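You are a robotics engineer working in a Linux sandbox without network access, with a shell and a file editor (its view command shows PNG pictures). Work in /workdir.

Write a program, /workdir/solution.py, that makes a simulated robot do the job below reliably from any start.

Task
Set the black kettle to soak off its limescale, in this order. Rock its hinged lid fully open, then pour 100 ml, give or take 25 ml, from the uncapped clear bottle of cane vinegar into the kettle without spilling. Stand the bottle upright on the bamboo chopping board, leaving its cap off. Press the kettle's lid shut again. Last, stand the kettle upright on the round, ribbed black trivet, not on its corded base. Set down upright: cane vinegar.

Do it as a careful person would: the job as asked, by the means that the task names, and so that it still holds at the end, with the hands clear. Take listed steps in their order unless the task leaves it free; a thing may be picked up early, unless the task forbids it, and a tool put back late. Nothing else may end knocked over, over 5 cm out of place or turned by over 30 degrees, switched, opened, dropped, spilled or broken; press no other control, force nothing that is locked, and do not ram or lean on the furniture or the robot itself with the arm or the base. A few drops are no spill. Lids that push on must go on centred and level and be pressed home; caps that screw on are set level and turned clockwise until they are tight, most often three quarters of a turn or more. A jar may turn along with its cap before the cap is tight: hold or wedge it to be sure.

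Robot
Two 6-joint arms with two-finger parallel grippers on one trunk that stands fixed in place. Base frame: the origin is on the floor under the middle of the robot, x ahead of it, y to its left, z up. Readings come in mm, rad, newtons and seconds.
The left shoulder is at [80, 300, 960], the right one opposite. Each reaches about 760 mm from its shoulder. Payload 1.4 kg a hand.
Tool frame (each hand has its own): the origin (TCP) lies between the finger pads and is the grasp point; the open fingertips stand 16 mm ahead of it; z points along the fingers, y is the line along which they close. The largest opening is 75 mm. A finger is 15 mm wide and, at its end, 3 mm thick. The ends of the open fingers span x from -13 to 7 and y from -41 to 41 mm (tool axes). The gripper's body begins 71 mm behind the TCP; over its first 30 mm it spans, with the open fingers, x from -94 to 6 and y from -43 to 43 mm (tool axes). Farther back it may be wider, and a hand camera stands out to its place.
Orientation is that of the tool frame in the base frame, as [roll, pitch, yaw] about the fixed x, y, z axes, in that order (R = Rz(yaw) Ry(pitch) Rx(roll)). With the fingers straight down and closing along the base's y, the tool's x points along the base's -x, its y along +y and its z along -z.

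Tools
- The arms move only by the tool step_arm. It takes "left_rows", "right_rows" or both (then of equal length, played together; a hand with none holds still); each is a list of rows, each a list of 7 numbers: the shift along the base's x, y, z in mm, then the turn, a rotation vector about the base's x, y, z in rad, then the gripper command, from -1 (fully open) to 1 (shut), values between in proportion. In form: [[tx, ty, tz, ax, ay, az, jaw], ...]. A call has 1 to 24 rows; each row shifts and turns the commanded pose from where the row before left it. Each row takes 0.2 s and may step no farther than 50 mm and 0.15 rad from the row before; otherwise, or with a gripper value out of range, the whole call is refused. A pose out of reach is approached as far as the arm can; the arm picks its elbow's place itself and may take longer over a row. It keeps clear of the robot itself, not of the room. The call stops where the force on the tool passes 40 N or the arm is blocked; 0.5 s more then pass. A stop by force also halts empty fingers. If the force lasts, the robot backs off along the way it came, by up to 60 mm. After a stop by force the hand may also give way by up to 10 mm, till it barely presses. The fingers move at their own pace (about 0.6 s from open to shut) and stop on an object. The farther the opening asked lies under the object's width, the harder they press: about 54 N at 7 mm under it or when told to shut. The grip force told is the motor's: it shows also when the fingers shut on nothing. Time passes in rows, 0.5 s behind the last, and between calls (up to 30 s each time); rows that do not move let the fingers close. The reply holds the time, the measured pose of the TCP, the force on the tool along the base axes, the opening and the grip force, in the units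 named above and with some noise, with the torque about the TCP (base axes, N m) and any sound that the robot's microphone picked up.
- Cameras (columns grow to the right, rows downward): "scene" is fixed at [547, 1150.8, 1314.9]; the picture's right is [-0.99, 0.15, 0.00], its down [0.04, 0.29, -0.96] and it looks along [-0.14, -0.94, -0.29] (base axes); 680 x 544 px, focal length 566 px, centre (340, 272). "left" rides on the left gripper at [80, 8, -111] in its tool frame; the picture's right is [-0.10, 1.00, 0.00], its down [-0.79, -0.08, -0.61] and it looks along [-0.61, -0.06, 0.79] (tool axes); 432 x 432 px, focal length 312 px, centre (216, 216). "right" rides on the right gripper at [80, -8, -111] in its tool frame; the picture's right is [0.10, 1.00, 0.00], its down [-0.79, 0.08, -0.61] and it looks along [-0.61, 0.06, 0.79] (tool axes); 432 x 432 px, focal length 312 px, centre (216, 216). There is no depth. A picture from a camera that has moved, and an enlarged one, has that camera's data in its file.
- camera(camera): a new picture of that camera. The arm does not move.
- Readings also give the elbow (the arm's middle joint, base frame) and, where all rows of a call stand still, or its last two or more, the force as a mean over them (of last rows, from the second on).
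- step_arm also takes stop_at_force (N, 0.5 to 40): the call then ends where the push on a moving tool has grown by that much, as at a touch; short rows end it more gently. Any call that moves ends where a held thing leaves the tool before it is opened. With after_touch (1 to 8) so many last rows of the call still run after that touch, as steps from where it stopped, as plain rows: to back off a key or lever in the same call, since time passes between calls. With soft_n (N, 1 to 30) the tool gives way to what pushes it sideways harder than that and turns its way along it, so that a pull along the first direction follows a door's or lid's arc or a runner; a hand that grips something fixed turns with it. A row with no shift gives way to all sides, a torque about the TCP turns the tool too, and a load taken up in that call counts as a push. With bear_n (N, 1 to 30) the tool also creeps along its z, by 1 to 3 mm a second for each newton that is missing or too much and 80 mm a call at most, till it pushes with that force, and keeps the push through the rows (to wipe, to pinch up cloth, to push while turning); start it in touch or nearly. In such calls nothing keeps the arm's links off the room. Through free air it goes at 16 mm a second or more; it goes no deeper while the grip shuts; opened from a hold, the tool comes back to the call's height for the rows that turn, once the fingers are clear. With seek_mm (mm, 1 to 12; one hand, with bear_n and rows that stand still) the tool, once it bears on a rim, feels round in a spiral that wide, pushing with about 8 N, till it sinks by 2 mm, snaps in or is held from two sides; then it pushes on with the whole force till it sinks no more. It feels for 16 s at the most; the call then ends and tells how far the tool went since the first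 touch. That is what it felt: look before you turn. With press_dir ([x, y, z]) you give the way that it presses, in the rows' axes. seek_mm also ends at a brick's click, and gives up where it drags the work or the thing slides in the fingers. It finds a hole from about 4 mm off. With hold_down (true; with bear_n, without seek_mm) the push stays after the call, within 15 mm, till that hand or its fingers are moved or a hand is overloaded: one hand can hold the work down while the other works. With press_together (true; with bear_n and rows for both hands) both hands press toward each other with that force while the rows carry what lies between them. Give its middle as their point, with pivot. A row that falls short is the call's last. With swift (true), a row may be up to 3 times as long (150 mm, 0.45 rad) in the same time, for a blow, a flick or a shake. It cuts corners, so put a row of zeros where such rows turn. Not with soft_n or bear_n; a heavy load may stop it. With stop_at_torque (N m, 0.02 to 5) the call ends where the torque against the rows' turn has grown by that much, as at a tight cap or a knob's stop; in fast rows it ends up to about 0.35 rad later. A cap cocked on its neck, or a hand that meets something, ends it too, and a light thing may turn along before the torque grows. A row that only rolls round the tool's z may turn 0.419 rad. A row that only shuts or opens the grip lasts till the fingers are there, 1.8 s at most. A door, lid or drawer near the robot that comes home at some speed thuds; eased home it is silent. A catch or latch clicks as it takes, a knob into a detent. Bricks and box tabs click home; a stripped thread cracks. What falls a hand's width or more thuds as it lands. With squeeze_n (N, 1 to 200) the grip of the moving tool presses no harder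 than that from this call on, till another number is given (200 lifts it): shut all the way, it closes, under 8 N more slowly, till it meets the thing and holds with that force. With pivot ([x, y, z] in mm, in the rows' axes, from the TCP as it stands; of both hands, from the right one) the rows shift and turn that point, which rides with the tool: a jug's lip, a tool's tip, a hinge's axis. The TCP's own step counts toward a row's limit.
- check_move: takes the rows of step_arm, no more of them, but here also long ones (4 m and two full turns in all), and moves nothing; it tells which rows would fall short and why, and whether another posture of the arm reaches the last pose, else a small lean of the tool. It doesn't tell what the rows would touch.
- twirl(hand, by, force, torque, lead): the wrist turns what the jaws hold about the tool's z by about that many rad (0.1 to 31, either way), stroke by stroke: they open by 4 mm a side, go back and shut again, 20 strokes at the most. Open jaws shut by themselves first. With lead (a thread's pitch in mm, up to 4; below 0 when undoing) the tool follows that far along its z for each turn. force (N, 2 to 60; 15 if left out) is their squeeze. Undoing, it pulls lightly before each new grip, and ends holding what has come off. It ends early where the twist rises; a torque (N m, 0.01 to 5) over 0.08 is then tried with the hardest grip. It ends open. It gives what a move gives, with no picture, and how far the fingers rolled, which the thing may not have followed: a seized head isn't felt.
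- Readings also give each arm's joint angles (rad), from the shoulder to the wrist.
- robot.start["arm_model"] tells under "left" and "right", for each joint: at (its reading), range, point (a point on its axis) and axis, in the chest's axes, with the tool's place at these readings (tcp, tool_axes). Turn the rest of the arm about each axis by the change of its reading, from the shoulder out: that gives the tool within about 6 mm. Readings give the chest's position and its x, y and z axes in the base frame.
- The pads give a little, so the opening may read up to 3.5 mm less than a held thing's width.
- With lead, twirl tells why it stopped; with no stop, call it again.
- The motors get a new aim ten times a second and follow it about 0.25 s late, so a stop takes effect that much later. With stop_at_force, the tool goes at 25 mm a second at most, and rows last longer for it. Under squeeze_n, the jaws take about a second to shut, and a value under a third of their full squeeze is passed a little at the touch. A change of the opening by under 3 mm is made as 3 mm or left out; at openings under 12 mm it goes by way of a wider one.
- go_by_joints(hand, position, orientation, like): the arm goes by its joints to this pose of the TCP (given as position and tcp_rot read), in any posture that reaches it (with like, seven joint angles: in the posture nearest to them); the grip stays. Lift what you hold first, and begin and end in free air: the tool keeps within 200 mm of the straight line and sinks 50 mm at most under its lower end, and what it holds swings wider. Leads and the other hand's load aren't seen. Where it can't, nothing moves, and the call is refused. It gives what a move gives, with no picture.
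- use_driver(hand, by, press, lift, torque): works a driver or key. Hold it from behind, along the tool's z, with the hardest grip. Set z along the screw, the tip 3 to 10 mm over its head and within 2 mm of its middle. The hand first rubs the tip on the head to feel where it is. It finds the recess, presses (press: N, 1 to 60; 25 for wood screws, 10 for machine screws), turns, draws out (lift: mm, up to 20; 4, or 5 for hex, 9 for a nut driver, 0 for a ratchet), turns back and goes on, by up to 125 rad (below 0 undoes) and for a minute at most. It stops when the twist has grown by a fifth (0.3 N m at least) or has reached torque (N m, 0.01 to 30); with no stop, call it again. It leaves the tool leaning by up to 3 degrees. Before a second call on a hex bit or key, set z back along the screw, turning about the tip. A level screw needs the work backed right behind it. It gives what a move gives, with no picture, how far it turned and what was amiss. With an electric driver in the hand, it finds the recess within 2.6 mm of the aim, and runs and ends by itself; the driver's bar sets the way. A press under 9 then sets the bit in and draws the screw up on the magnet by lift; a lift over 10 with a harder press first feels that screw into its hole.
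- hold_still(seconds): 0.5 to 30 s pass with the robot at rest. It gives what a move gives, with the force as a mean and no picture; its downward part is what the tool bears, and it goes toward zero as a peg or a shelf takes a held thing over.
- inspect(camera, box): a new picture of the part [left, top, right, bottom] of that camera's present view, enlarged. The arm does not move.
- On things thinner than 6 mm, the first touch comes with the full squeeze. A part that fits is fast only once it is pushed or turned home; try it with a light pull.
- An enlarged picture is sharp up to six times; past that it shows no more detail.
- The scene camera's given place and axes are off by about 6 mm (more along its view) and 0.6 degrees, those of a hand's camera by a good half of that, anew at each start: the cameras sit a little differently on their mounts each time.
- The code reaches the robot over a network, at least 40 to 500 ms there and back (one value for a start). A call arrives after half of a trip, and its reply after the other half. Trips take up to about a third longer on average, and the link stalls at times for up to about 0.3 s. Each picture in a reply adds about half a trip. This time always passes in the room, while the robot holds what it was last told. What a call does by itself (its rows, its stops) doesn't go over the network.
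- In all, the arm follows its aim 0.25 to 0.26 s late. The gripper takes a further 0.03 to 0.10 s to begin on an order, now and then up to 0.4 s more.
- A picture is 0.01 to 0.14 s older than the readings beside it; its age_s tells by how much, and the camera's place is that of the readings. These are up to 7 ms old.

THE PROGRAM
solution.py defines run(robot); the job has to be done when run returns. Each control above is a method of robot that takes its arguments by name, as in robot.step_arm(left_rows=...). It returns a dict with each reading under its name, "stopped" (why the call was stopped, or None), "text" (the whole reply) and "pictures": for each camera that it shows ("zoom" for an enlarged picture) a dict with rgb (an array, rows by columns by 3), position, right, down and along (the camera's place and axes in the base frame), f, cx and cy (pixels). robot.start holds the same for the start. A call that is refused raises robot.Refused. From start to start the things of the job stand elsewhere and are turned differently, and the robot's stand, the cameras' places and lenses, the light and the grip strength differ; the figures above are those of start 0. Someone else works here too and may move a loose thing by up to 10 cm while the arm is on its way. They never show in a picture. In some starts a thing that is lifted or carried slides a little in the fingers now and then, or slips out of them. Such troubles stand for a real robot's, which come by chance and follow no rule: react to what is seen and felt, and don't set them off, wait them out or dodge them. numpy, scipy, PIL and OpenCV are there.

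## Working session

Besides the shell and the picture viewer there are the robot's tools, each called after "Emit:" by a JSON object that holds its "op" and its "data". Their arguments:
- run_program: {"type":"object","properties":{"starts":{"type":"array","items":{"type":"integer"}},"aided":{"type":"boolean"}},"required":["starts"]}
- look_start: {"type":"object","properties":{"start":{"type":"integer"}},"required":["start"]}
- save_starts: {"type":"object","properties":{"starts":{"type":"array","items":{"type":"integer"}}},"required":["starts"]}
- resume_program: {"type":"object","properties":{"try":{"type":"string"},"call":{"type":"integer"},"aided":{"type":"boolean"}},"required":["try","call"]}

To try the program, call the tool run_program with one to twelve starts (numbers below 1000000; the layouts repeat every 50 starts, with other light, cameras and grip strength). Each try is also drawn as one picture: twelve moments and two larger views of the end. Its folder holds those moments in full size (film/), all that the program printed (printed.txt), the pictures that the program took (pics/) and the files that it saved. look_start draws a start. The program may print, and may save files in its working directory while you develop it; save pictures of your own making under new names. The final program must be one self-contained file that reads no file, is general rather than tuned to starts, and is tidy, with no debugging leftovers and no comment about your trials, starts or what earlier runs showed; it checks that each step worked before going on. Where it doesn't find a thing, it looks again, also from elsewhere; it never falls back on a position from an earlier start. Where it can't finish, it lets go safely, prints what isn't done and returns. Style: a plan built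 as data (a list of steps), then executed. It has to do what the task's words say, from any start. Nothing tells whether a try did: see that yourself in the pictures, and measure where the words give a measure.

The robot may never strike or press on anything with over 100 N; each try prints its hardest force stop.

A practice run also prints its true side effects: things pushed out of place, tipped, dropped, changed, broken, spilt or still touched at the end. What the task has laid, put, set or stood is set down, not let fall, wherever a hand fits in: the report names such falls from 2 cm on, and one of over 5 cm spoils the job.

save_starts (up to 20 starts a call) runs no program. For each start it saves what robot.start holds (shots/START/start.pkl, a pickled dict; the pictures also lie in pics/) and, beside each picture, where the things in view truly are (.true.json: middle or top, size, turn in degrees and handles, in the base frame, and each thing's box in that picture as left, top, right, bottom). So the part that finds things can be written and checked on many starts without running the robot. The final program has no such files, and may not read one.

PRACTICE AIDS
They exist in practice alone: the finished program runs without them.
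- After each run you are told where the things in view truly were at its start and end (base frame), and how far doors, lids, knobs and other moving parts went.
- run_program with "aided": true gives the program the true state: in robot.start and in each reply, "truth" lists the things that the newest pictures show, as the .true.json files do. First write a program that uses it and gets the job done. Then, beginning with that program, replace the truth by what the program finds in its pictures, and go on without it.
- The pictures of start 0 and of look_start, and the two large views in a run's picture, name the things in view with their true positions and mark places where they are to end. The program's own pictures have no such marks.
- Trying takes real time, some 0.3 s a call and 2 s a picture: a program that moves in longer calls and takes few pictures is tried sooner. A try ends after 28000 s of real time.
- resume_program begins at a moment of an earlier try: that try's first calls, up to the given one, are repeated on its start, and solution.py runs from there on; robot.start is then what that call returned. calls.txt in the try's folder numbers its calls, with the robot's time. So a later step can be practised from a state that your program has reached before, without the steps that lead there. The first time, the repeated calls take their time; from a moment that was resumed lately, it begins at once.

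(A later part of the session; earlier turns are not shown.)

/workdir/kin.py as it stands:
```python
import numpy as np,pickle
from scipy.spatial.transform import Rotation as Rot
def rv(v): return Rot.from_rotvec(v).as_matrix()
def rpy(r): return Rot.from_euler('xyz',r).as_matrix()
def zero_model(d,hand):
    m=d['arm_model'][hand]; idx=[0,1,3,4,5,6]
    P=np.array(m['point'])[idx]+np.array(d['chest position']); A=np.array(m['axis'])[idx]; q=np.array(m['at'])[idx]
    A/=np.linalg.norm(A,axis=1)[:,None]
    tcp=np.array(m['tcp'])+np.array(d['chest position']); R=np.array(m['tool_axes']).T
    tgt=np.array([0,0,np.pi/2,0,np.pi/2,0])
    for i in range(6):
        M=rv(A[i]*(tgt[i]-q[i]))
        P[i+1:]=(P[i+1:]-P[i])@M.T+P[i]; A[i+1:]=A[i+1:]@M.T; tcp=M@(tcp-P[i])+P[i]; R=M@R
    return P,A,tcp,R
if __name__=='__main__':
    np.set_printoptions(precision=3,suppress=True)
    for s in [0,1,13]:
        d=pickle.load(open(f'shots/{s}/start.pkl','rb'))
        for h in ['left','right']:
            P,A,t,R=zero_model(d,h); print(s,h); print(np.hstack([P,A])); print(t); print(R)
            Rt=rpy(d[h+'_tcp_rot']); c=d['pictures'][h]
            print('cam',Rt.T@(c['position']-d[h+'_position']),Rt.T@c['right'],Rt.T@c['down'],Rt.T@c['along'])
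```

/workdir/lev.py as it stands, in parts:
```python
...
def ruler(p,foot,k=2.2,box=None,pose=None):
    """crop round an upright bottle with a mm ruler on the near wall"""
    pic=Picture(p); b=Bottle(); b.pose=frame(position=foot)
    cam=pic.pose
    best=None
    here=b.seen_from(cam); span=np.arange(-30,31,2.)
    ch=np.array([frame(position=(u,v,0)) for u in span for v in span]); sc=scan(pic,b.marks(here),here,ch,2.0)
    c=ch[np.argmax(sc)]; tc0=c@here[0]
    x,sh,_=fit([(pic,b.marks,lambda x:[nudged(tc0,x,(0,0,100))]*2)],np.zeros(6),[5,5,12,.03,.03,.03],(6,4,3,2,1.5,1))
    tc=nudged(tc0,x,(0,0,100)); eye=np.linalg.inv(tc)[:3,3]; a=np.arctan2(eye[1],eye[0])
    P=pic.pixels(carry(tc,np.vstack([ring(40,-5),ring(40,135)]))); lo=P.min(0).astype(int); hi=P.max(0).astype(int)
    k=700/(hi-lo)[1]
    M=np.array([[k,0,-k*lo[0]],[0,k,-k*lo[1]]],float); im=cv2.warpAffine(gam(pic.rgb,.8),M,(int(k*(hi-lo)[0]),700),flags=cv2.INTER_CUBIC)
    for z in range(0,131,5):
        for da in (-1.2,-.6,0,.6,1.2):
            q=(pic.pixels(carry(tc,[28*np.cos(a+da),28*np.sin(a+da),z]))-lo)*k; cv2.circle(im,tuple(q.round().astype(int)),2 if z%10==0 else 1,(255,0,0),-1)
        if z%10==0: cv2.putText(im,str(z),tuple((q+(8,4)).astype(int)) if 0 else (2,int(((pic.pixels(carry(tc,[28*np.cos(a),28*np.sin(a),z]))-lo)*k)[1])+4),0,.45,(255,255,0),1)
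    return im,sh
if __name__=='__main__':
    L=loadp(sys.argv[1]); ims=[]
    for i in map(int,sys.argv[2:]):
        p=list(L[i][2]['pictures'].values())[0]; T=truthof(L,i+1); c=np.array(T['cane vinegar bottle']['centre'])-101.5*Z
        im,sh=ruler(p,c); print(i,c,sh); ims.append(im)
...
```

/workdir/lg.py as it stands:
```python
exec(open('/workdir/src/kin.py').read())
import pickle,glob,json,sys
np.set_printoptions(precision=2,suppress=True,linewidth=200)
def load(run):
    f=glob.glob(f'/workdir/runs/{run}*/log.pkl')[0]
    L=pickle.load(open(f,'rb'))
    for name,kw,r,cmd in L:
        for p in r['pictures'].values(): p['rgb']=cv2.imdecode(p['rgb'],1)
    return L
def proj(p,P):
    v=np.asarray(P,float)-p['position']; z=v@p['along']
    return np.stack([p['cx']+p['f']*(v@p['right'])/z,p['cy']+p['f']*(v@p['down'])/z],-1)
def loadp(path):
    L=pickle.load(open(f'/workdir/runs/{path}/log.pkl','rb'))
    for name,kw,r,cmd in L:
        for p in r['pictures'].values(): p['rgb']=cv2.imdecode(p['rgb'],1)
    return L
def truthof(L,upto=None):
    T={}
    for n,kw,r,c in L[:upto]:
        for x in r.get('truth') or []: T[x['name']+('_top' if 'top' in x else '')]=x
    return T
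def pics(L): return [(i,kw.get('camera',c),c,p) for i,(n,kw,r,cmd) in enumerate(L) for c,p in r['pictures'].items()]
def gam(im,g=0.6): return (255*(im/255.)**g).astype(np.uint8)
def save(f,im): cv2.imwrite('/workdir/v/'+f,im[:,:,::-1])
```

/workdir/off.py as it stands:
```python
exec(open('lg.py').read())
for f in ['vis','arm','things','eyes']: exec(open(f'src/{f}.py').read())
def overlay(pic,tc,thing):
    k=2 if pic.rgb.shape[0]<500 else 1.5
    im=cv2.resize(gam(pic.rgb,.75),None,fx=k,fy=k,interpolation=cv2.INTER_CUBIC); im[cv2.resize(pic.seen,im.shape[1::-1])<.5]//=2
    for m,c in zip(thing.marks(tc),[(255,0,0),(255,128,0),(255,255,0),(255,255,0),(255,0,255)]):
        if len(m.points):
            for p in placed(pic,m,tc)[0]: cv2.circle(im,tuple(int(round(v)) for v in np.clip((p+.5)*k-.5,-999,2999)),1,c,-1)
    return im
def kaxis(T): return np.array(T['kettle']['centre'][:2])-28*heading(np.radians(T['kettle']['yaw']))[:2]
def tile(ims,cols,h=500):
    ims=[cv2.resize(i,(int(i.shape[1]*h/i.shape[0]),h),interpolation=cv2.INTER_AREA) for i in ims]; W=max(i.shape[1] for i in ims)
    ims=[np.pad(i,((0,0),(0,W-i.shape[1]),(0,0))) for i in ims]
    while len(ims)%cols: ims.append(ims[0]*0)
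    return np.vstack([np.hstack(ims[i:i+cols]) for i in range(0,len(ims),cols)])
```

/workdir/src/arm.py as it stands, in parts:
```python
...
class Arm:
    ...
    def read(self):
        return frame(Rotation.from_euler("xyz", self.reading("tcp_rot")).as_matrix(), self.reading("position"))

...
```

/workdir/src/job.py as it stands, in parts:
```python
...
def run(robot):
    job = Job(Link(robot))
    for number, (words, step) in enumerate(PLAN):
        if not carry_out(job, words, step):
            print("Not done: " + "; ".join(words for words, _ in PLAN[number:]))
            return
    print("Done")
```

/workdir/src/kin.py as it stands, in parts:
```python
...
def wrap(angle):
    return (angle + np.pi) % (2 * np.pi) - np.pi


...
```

Emit:
{"op": "run_program", "data": {"starts": [0,4,7,14,19], "aided": true}}

```text
start 0: the program ran to its end; ended at 805 s after 359 calls; force stops 0; side effects: none; picture: runs/028_start0/film.png
truly, at the start (base frame, mm): kettle lid middle [484.0, -261.0, 1099.0], turned to -0.0 degrees (shut 0.0, open 82.0); cane vinegar bottle middle [594.0, 169.0, 1001.0], turned -107.0 degrees; kettle middle [469.0, -237.0, 998.0], turned 122.0 degrees; chopping board top [510.0, 470.0, 918.0], turned -90.0 degrees; trivet top [430.0, 40.0, 918.0], turned -90.0 degrees; bottle cap middle [450.0, 190.0, 909.0], turned -90.0 degrees; mug middle [430.0, -460.0, 947.0], turned -150.0 degrees; spotted baking dish middle [450.0, 500.0, 939.0], turned -105.0 degrees; browned chicken drumstick middle [480.0, 464.0, 947.0], turned -90.0 degrees; browned chicken thigh middle [434.0, 540.0, 946.0], turned -90.0 degrees; bamboo chopping board middle [515.0, 469.0, 914.0], turned -92.0 degrees; trivet middle [430.0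, 40.0, 909.0], turned -90.0 degrees; kettle switch middle [539.0, -166.0, 922.0], turned to -0.0 degrees (shut 0.0, open 14.0)
truly, at the end (base frame, mm): kettle lid middle [426.0, 41.0, 1117.0], turned to -0.0 degrees (shut 0.0, open 82.0); cane vinegar bottle middle [595.0, 327.0, 1019.0], turned -86.0 degrees; kettle middle [442.0, 19.0, 1016.0], turned -52.0 degrees; chopping board top [510.0, 470.0, 918.0], turned -90.0 degrees; mug middle [430.0, -460.0, 947.0], turned -150.0 degrees; browned chicken thigh middle [434.0, 540.0, 946.0], turned -90.0 degrees; spotted baking dish middle [450.0, 500.0, 939.0], turned -105.0 degrees
truly, parts that move: kettle lid turns from 0 (shut) to 82 (open) degrees: -0 at the start, -0 to 82 on the way, -0 at the end; kettle switch turns from 0 (shut) to 14 (open) degrees: -0 at the start, -0 to -0 on the way, 0 at the end
Poured 105 ml by weight
Trouble with 'stand the kettle on the trivet': the trivet is not where it was last seen
Trouble with 'stand the kettle on the trivet': the trivet is not where it was last seen
Trouble with 'stand the kettle on the trivet': the trivet is not where it was last seen

start 4: the program ran to its end; ended at 628 s after 301 calls; force stops 0; side effects: none; picture: runs/028_start4/film.png
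truly, at the start (base frame, mm): kettle lid middle [613.0, -324.0, 1099.0], turned to -0.0 degrees (shut 0.0, open 82.0); cane vinegar bottle middle [715.0, -61.0, 1001.0], turned -178.0 degrees; kettle middle [588.0, -336.0, 998.0], turned -154.0 degrees; chopping board top [660.0, 370.0, 918.0], turned -90.0 degrees; trivet top [560.0, -46.0, 918.0], turned -7.0 degrees; kettle switch middle [523.0, -260.0, 922.0], turned to -0.0 degrees (shut 0.0, open 14.0); trivet middle [560.0, -46.0, 909.0], turned -7.0 degrees; spotted baking dish middle [600.0, 400.0, 939.0], turned -105.0 degrees; browned chicken thigh middle [584.0, 440.0, 946.0], turned -90.0 degrees; mug middle [580.0, -560.0, 947.0], turned -150.0 degrees; browned chicken drumstick middle [630.0, 364.0, 947.0], turned -90.0 degrees; bottle cap middle [600.0, 90.0, 909.0], turned -90.0 degrees; bamboo chopping board middle [665.0, 369.0, 914.0], turned -92.0 degrees; crockery cupboard door middle [505.0, 187.0, 510.0], turned to 0.0 degrees (shut 0.0, open 94.0)
truly, at the end (base frame, mm): kettle lid middle [559.0, -42.0, 1117.0], turned to -0.0 degrees (shut 0.0, open 82.0); cane vinegar bottle middle [754.0, 234.0, 1019.0], turned -155.0 degrees; kettle middle [560.0, -70.0, 1016.0], turned -87.0 degrees; chopping board top [660.0, 370.0, 918.0], turned -90.0 degrees; kettle switch middle [465.0, -100.0, 940.0], turned to 0.0 degrees (shut 0.0, open 14.0)
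truly, parts that move: kettle lid turns from 0 (shut) to 82 (open) degrees: -0 at the start, -0 to 82 on the way, -0 at the end; kettle switch turns from 0 (shut) to 14 (open) degrees: -0 at the start, -0 to -0 on the way, 0 at the end; crockery cupboard door turns from 0 (shut) to 94 (open) degrees: 0 at the start, 0 to 0 on the way, 0 at the end
Trouble with 'pass the bottle to the pouring hand by way of the trivet': something is under the bottle
Poured 97 ml by weight

start 7: the program ran to its end; ended at 615 s after 315 calls; force stops 0; side effects: none; picture: runs/028_start7/film.png
truly, at the start (base frame, mm): kettle lid middle [551.0, -203.0, 1099.0], turned to -0.0 degrees (shut 0.0, open 82.0); cane vinegar bottle middle [658.0, 183.0, 1001.0], turned -13.0 degrees; kettle middle [556.0, -231.0, 998.0], turned -79.0 degrees; chopping board top [610.0, 470.0, 918.0], turned -90.0 degrees; trivet top [529.0, 33.0, 918.0], turned -174.0 degrees; bottle cap middle [550.0, 190.0, 909.0], turned -90.0 degrees; mug middle [530.0, -460.0, 947.0], turned -150.0 degrees; spotted baking dish middle [550.0, 500.0, 939.0], turned -105.0 degrees; browned chicken drumstick middle [580.0, 464.0, 947.0], turned -90.0 degrees; browned chicken thigh middle [534.0, 540.0, 946.0], turned -90.0 degrees; trivet middle [529.0, 33.0, 909.0], turned -174.0 degrees; bamboo chopping board middle [615.0, 469.0, 914.0], turned -92.0 degrees; crockery cupboard door middle [455.0, 287.0, 510.0], turned to 0.0 degrees (shut 0.0, open 94.0)
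truly, at the end (base frame, mm): kettle lid middle [527.0, 34.0, 1117.0], turned to -0.0 degrees (shut 0.0, open 82.0); cane vinegar bottle middle [671.0, 313.0, 1019.0], turned 0.0 degrees; kettle middle [538.0, 8.0, 1016.0], turned -65.0 degrees; chopping board top [610.0, 470.0, 918.0], turned -90.0 degrees; kettle switch middle [460.0, -54.0, 940.0], turned to 0.0 degrees (shut 0.0, open 14.0); mug middle [530.0, -460.0, 947.0], turned -150.0 degrees
truly, parts that move: kettle lid turns from 0 (shut) to 82 (open) degrees: -0 at the start, -0 to 82 on the way, -0 at the end; crockery cupboard door turns from 0 (shut) to 94 (open) degrees: 0 at the start, 0 to 0 on the way, 0 at the end; kettle switch turns from 0 (shut) to 14 (open) degrees: -0 at the start, -0 to -0 on the way, 0 at the end
Poured 91 ml by weight
Trouble with 'stand the kettle on the trivet': the trivet is not where it was last seen
Trouble with 'stand the kettle on the trivet': the right arm has no clear way
Trouble with 'stand the kettle on the trivet': the right arm has no clear way
Trouble with 'stand the kettle on the trivet': the trivet is not where it was last seen

start 14: the program ran to its end; ended at 466 s after 259 calls; force stops 0; side effects: none; picture: runs/028_start14/film.png
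truly, at the start (base frame, mm): kettle lid middle [573.0, -330.0, 1099.0], turned to -0.0 degrees (shut 0.0, open 82.0); cane vinegar bottle middle [644.0, 124.0, 1001.0], turned -88.0 degrees; kettle middle [581.0, -303.0, 998.0], turned 73.0 degrees; trivet top [530.0, -10.0, 918.0], turned -90.0 degrees; spotted baking dish middle [550.0, 450.0, 939.0], turned -105.0 degrees; bottle cap middle [550.0, 140.0, 909.0], turned -90.0 degrees; browned chicken thigh middle [534.0, 490.0, 946.0], turned -90.0 degrees; browned chicken drumstick middle [580.0, 414.0, 947.0], turned -90.0 degrees; bamboo chopping board middle [615.0, 419.0, 914.0], turned -92.0 degrees; trivet middle [530.0, -10.0, 909.0], turned -90.0 degrees; kettle switch middle [681.0, -309.0, 922.0], turned to -0.0 degrees (shut 0.0, open 14.0); crockery cupboard door middle [455.0, 237.0, 510.0], turned to 0.0 degrees (shut 0.0, open 94.0)
truly, at the end (base frame, mm): kettle lid middle [523.0, -11.0, 1117.0], turned to -0.0 degrees (shut 0.0, open 82.0); cane vinegar bottle middle [692.0, 274.0, 1019.0], turned -73.0 degrees; kettle middle [529.0, -39.0, 1016.0], turned -77.0 degrees; kettle switch middle [440.0, -83.0, 940.0], turned to 0.0 degrees (shut 0.0, open 14.0); mug middle [530.0, -510.0, 947.0], turned -150.0 degrees
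truly, parts that move: kettle lid turns from 0 (shut) to 82 (open) degrees: -0 at the start, -0 to 82 on the way, -0 at the end; kettle switch turns from 0 (shut) to 14 (open) degrees: -0 at the start, -0 to -0 on the way, 0 at the end; crockery cupboard door turns from 0 (shut) to 94 (open) degrees: 0 at the start, 0 to 0 on the way, 0 at the end
Poured 91 ml by weight

start 19: the program ran to its end; ended at 424 s after 252 calls; force stops 0; side effects: none; picture: runs/028_start19/film.png
truly, at the start (base frame, mm): kettle lid middle [558.0, -345.0, 1099.0], turned to -0.0 degrees (shut 0.0, open 82.0); cane vinegar bottle middle [736.0, 63.0, 1001.0], turned 15.0 degrees; kettle middle [580.0, -328.0, 998.0], turned 40.0 degrees; chopping board top [660.0, 370.0, 918.0], turned -90.0 degrees; trivet top [584.0, -71.0, 918.0], turned 90.0 degrees; spotted baking dish middle [600.0, 400.0, 939.0], turned -105.0 degrees; browned chicken thigh middle [584.0, 440.0, 946.0], turned -90.0 degrees; browned chicken drumstick middle [630.0, 364.0, 947.0], turned -90.0 degrees; bottle cap middle [600.0, 90.0, 909.0], turned -90.0 degrees; trivet middle [584.0, -71.0, 909.0], turned 90.0 degrees; bamboo chopping board middle [665.0, 369.0, 914.0], turned -92.0 degrees; mug middle [580.0, -560.0, 947.0], turned -150.0 degrees; crockery cupboard door middle [505.0, 187.0, 510.0], turned to 0.0 degrees (shut 0.0, open 94.0)
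truly, at the end (base frame, mm): kettle lid middle [580.0, -70.0, 1117.0], turned to -0.0 degrees (shut 0.0, open 82.0); cane vinegar bottle middle [748.0, 223.0, 1019.0], turned 29.0 degrees; kettle middle [583.0, -98.0, 1016.0], turned -82.0 degrees; chopping board top [660.0, 370.0, 918.0], turned -90.0 degrees; kettle switch middle [490.0, -134.0, 940.0], turned to 0.0 degrees (shut 0.0, open 14.0)
truly, parts that move: kettle lid turns from 0 (shut) to 82 (open) degrees: -0 at the start, -0 to 82 on the way, -0 at the end; crockery cupboard door turns from 0 (shut) to 94 (open) degrees: 0 at the start, 0 to 0 on the way, 0 at the end; kettle switch turns from 0 (shut) to 14 (open) degrees: 0 at the start, 0 to 0 on the way, 0 at the end
Poured 95 ml by weight
```

```bash
cd /workdir; for s in 0 4 7 14 19; do echo "== $s"; grep -E 'TROUBLE|unmoved.*trivet|sink|route|!!|poured|look.*share 0.[0-4]|seat.*\[ *-?([3-9]|[1-9][0-9])\.|true tilt' runs/028_start$s/notes.txt | cut -c1-150; done; sed -n '/MARK.*shut_lid/,$p' runs/028_start7/notes.txt | cut -c1-150 | head -34
```

```text
== 0
   unmoved 107 trivet ('0.90', array([ 0., -0., -0.]))
   sink 109 6:3.1(4) 2:3.0(1) -2:0.2(1)
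     true tilt 86 err [ 4.  3. -1.]
   poured 166 229.19 169.97 86.42 1.44
     true tilt 89 err [ 4.  3. -2.]
   poured 187 229.19 144.66 88.64 2.3
     true tilt 89 err [ 4.  3. -1.]
   poured 208 229.19 124.1 89.18 1.72
   seat 209 share 0.69 [7.  0.1 1.9] [-0.  -0.7  0.2]
   sink 213 6:4.5(7) 2:1.7(5) -2:0.1(5)
   sink 237 6:5.1(14) 2:3.6(11) -2:4.1(7) -6:2.7(4) -10:3.7(0) -14:0.2(0)
   unmoved 277 trivet ('0.94', array([ 0., -0.,  0.]))
   unmoved 280 trivet None
TROUBLE 280 ['kettle_to_trivet', 'check_unmoved'] the trivet is not where it was last seen
   unmoved 302 trivet ('0.91', array([-0., -0., -0.]))
   unmoved 305 trivet None
TROUBLE 305 ['kettle_to_trivet', 'check_unmoved'] the trivet is not where it was last seen
   unmoved 327 trivet ('0.91', array([-0., -0., -0.]))
   unmoved 330 trivet None
TROUBLE 330 ['kettle_to_trivet', 'check_unmoved'] the trivet is not where it was last seen
== 4
   seat 93 share 0.80 [-6.4  0.   3.6] [-0.  -0.3 -0.3]
   unmoved 96 trivet ('0.93', array([ 0., -0., -0.]))
   sink 98 6:0.9(19)
TROUBLE 99 ['bottle_to_trivet', 'carry_bottle', 'stand_bottle'] something is under the bottle
   sink 104 6:0.1(8)
   seat 130 share 0.75 [-5.2  0.1  3.5] [-0.  -0.3 -0.3]
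   unmoved 133 trivet ('0.91', array([ 0., -0., -0.]))
   sink 135 6:2.9(19) 2:4.4(15) -2:2.9(12) -6:3.2(9) -10:3.6(5) -14:0.7(5)
     true tilt 87 err [-0.  4. -3.]
   poured 197 219.48 171.16 86.99 2.07
     true tilt 90 err [ 0.  5. -4.]
   poured 219 219.48 122.34 89.51 1.96
   sink 224 6:3.2(9) 2:5.2(4) -2:4.4(-1) -6:0.4(-1)
   seat 250 share 0.68 [-5.2 -0.3  1.4] [ 0.1  0.5 -0.4]
   sink 254 6:0.1(2)
   unmoved 288 trivet ('0.93', array([0., 0., 0.]))
   unmoved 291 trivet ('0.56', array([ -0., -17.,  -0.]))
== 7
   unmoved 75 trivet ('0.74', array([ 0., -0., -0.]))
   sink 77 6:1.9(10) 2:3.0(7) -2:2.7(4) -6:0.2(4)
     true tilt 91 err [ 2.  1. -1.]
   poured 136 175.59 104.91 89.89 1.37
     true tilt 92 err [ 2.  1. -1.]
   poured 157 175.59 84.77 91.19 1.52
   sink 162 6:2.6(9) 2:5.5(4) -2:2.7(1) -6:0.0(1)
   sink 189 6:3.8(5) 2:3.2(2) -2:4.0(-2) -6:0.5(-3)
   unmoved 226 trivet ('0.68', array([-0., -0., -0.]))
   unmoved 229 trivet None
TROUBLE 229 ['kettle_to_trivet', 'check_unmoved'] the trivet is not where it was last seen
TROUBLE 244 ['kettle_to_trivet', 'choose'] the right arm has no clear way
TROUBLE 255 ['kettle_to_trivet', 'choose'] the right arm has no clear way
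   unmoved 275 trivet ('0.68', array([-0.,  0., -0.]))
   unmoved 278 trivet None
TROUBLE 278 ['kettle_to_trivet', 'check_unmoved'] the trivet is not where it was last seen
   unmoved 306 trivet ('0.66', array([ 0., -1., -0.]))
   unmoved 309 trivet ('0.45', array([ 9., 15., -0.]))
== 14
   unmoved 99 trivet ('0.85', array([-0., -0., -0.]))
   sink 101 6:2.9(10) 2:3.0(7) -2:2.2(4) -6:0.7(4)
     true tilt 88 err [ 5. -5. -1.]
   poured 159 233.24 151.44 86.91 0.94
     true tilt 88 err [ 4. -3. -2.]
   poured 180 233.24 141.96 87.55 1.06
   sink 185 6:3.2(8) 2:4.3(4) -2:2.5(1) -6:-0.1(1)
   sink 214 6:2.5(8) 2:5.1(3) -2:3.8(-1) -6:0.3(-2)
   unmoved 250 trivet ('0.92', array([-0., -0., -0.]))
   unmoved 253 trivet ('0.64', array([ -2., -13.,  -0.]))
== 19
   unmoved 93 trivet ('0.83', array([-0., -0., -0.]))
   sink 95 6:1.8(8) 2:3.1(5) -2:0.2(4)
     true tilt 88 err [ 4. -4. -2.]
   poured 152 200.77 135.08 88.02 1.16
     true tilt 90 err [ 5. -3. -3.]
   poured 175 200.77 105.67 89.77 1.29
   sink 180 6:4.1(9) 2:3.4(5) -2:2.8(3) -6:0.3(2)
   sink 209 6:0.3(-1)
   unmoved 243 trivet ('0.90', array([ 0., -0., -0.]))
   unmoved 246 trivet ('0.73', array([  0., -12.,  -0.]))
MARK 215 t 385.4 shut_lid
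   look 217 kettle share 0.99 x [-0.2 -0.2 -0.4 -0.2  0.3  0.8  0.3  0.4 -0.4  0. ] err [1. 3.] tilt 0 yaw 0 lid -1/-0.0
   look 220 kettle share 0.99 x [-0.3  0.1 -0.   0.1 -0.   0.4  0.1  0.4 -0.1  0. ] err [2. 5.] tilt 0 yaw 0 lid -1/-0.0
   pinch 225 t 399.1 p [ 567. -302. 1000.] off [ 1.6 -1.6  0.7] [-1.5 -0.4  0.2] lag 5 gap 21.9 ofs [ 0.1  0.2 -0.5  1.  -0.2  0.1]
   unmoved 226 trivet ('0.68', array([-0., -0., -0.]))
   down 227 t 422.6 p [ 572.  -81. 1019.] off [1.3 3.8 1.6] [-1.1 -0.8  1.3] lag 7 gap 21.9 ofs [ 0.1  0.2 -0.5  1.  -0.2  0.1]
      err [3. 2.] tilt 1 yaw -1 lid 0/-0.0 foot 917
   unmoved 229 trivet None
TROUBLE 229 ['kettle_to_trivet', 'check_unmoved'] the trivet is not where it was last seen
   down 231 t 446.9 p [ 566. -297. 1000.] off [0.6 4.1 0.9] [-1.1 -0.3  1.5] lag 7 gap 21.9 ofs [ 0.1  0.2 -0.5  1.  -0.2  0.1]
      err [2. 2.] tilt 2 yaw -1 lid 0/-0.0 foot 899
   survey 240 kettle 0.61 [ 535. -186.  900.] err [-10. -13.] tilt 0 yaw 128 lid -3/-0.0
   survey 240 bottle 0.80 [664. 302. 918.] err [ -7. -11.] tilt 0
   survey 240 trivet 0.65 [521.  18. 900.] err [ -8. -15.] tilt 0
   look 242 trivet share 0.98 x [ 0.  -0.2  0.4  0.  -0.5 -0.   0.7  1.3  0.   0. ] err [-0.  1.] tilt 0
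   look 244 kettle share 0.60 x [-0.4 -0.2 -0.6  0.1  0.3  0.4  0.8  1.3 -1.  -2.4] err [-0.  2.] tilt 0 yaw 119 lid -7/-0.0
TROUBLE 244 ['kettle_to_trivet', 'choose'] the right arm has no clear way
   survey 251 kettle 0.61 [ 531. -193.  900.] err [-14. -20.] tilt 0 yaw 129 lid -3/-0.0
   survey 251 bottle 0.79 [662. 300. 918.] err [ -9. -13.] tilt 0
   survey 251 trivet 0.63 [519.  17. 900.] err [-10. -16.] tilt 0
   look 253 trivet share 0.98 x [ 0.1 -0.1  0.5  0.1 -0.5 -0.1  0.9  1.2  0.   0. ] err [ 1. -2.] tilt 0
   look 255 kettle share 0.61 x [-0.3 -0.3 -0.4  0.   0.   0.4  1.1  1.4  0.1  1.6] err [ 0. -3.] tilt 0 yaw 129 lid -1/-0.0
TROUBLE 255 ['kettle_to_trivet', 'choose'] the right arm has no clear way
   survey 262 kettle 0.71 [ 538. -177.  900.] err [-6. -4.] tilt 0 yaw 0 lid -3/-0.0
   survey 262 bottle 0.79 [666. 306. 918.] err [-5. -7.] tilt 0
   survey 262 trivet 0.65 [524.  26. 900.] err [-5. -7.] tilt 0
   look 264 trivet share 0.98 x [ 0.2  0.1  0.4  0.1 -0.4 -0.2  0.5  0.4  0.   0. ] err [ 1. -3.] tilt 0
   look 266 kettle share 0.75 x [ 0.4 -0.4  0.3 -0.3 -0.6 -0.4  0.6 -0.1  0.   1.2] err [ 1. -5.] tilt 0 yaw 1 lid -0/-0.0
   look 269 kettle share 0.95 x [-0.1 -0.  -0.2 -0.   0.2  0.1  0.   0.4 -0.7  0. ] err [ 1. -2.] tilt 0 yaw -1 lid -0/-0.0
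   look 272 kettle share 1.00 x [-0.3  0.1  0.   0.1 -0.1  0.3  0.1  0.5 -0.2  0. ] err [ 2. -0.] tilt 0 yaw -1 lid -0/-0.0
   pinch 274 t 500.2 p [ 567. -297. 1000.] off [ 0.1 -0.3  0.8] [-1.8 -0.3  0.4] lag 3 gap 22.0 ofs [-0.1 -0.4  0.3  0.5 -1.1  0.5]
   unmoved 275 trivet ('0.68', array([-0.,  0., -0.]))
   down 276 t 523.1 p [ 573.  -83. 1020.] off [-3.6  2.9  2.3] [-1.5 -0.6  1.1] lag 6 gap 22.0 ofs [-0.1 -0.4  0.3  0.5 -1.1  0.5]
      err [ 2. -2.] tilt 1 yaw -2 lid 0/-0.0 foot 917
```

```bash
cd /workdir; cat > lv2.py <<'E'
src=open('lev.py').read().split("if __name__")[0]; exec(src)
GAP=135.
def best(run):
    L=loadp(run); notes=open(f'runs/{run}/notes.txt').read().split('\n')
    tips=[int(l.split()[1]) for l in notes if l.startswith('   poured')]; w=[l.split() for l in notes if l.startswith('   poured')][-1]
    C=[[],[]]
    for i,(n,kw,r,c) in enumerate(L):
        b=[x for x in r.get('truth') or [] if x['name']=='cane vinegar bottle']
        if not b or not r['pictures'] or b[0]['tilt']>3 or i==0: continue
        b=b[0]; p=list(r['pictures'].values())[0]; c=np.array(b['centre'],float); d=p['position']-c
        res=p['f']/np.linalg.norm(d); u=proj(p,c-35*Z)/p['rgb'].shape[1::-1]
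        if res<.9 or u.min()<.12 or u.max()>.88: continue
        off=abs(np.degrees(wrap(np.arctan2(d[1],d[0])-np.radians(b['yaw']+GAP))))
        C[i>tips[0]-14].append((max(off,25)-3*min(res,2.5),off,i,p,c)) if (i<tips[0]-20 or i>tips[-1]) else 0
    ims=[]
    for k in (0,1):
        _,off,i,p,c=min(C[k],key=lambda t:t[0]); im,sh=ruler(p,c-101.5*Z)
        cv2.putText(im,f'{run[4:]} c{i} {float(w[2+k]):.0f}ml',(40,20),0,.6,(0,255,0),2); ims.append(im); print(run,i,round(off),end='; ')
    return ims
save('a.png',tile(sum([best(r) for r in sys.argv[1:]],[]),6,600))
E
python3 - <<'E'
exec(open('lg.py').read())
L=loadp('026_start1'); print([ (i,x['yaw']) for i in (3,5,97) for x in L[i][2].get('truth') or [] if 'vinegar' in x['name']])
E
python3 lv2.py 028_start0 028_start4 028_start7 028_start14 028_start19 027_start13
```

```text
[(3, 0.0), (5, 0.0), (97, 0.0)]Traceback (most recent call last):
  File "/workdir/lv2.py", line 20, in <module>
    save('a.png',tile(sum([best(r) for r in sys.argv[1:]],[]),6,600))
                           ~~~~^^^
  File "/workdir/lv2.py", line 17, in best
    _,off,i,p,c=min(C[k],key=lambda t:t[0]); im,sh=ruler(p,c-101.5*Z)
                                                   ~~~~~^^^^^^^^^^^^^
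  File "<string>", line 10, in ruler
ValueError: not enough values to unpack (expected 3, got 2)
```

View /workdir/v/a.png

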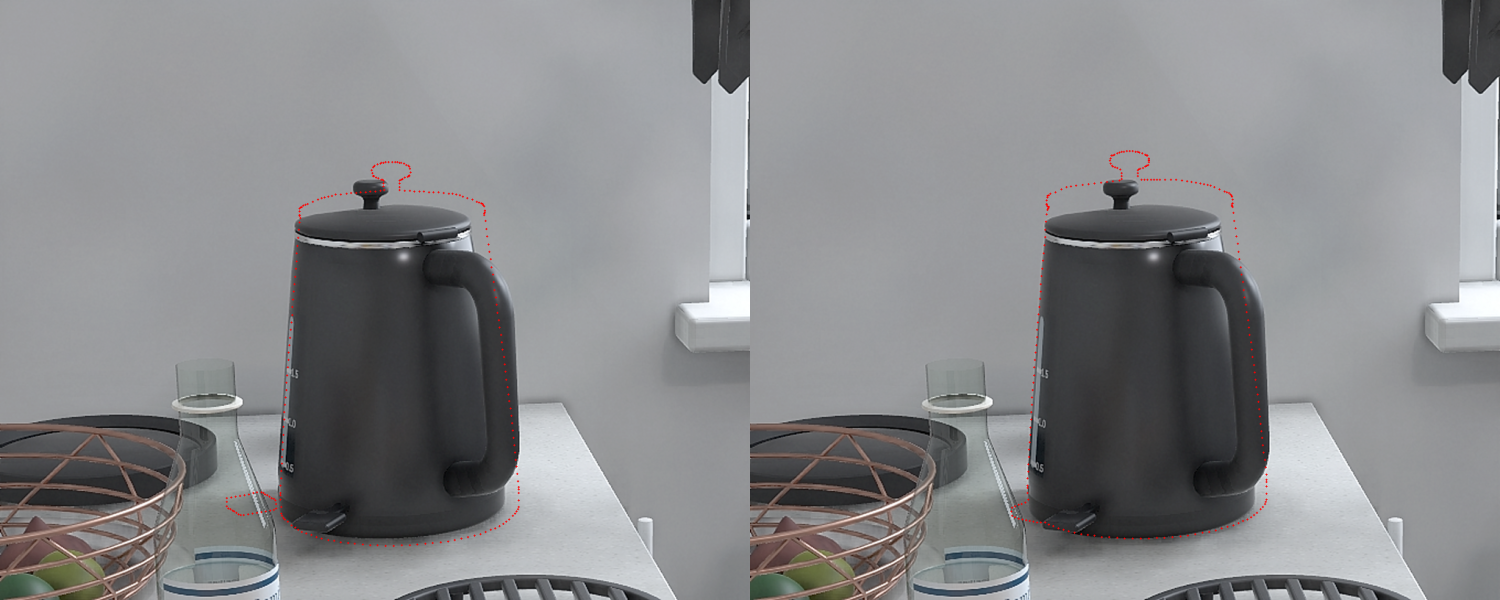

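```bash
cd /workdir; sed -i 's/x,sh,_=fit/x,sh=fit/' lev.py; sed -i 's/GAP=135./GAP=120./' lv2.py; python3 lv2.py 028_start0 028_start4 028_start7 028_start14 028_start19 027_start13
```

```text
028_start0 11 80; 028_start0 243 59; 028_start4 156 90; 028_start4 220 92; 028_start7 75 29; 028_start7 166 27; 028_start14 13 57; 028_start14 218 45; 028_start19 93 29; 028_start19 192 25; 027_start13 109 2; 027_start13 190 2; 
```

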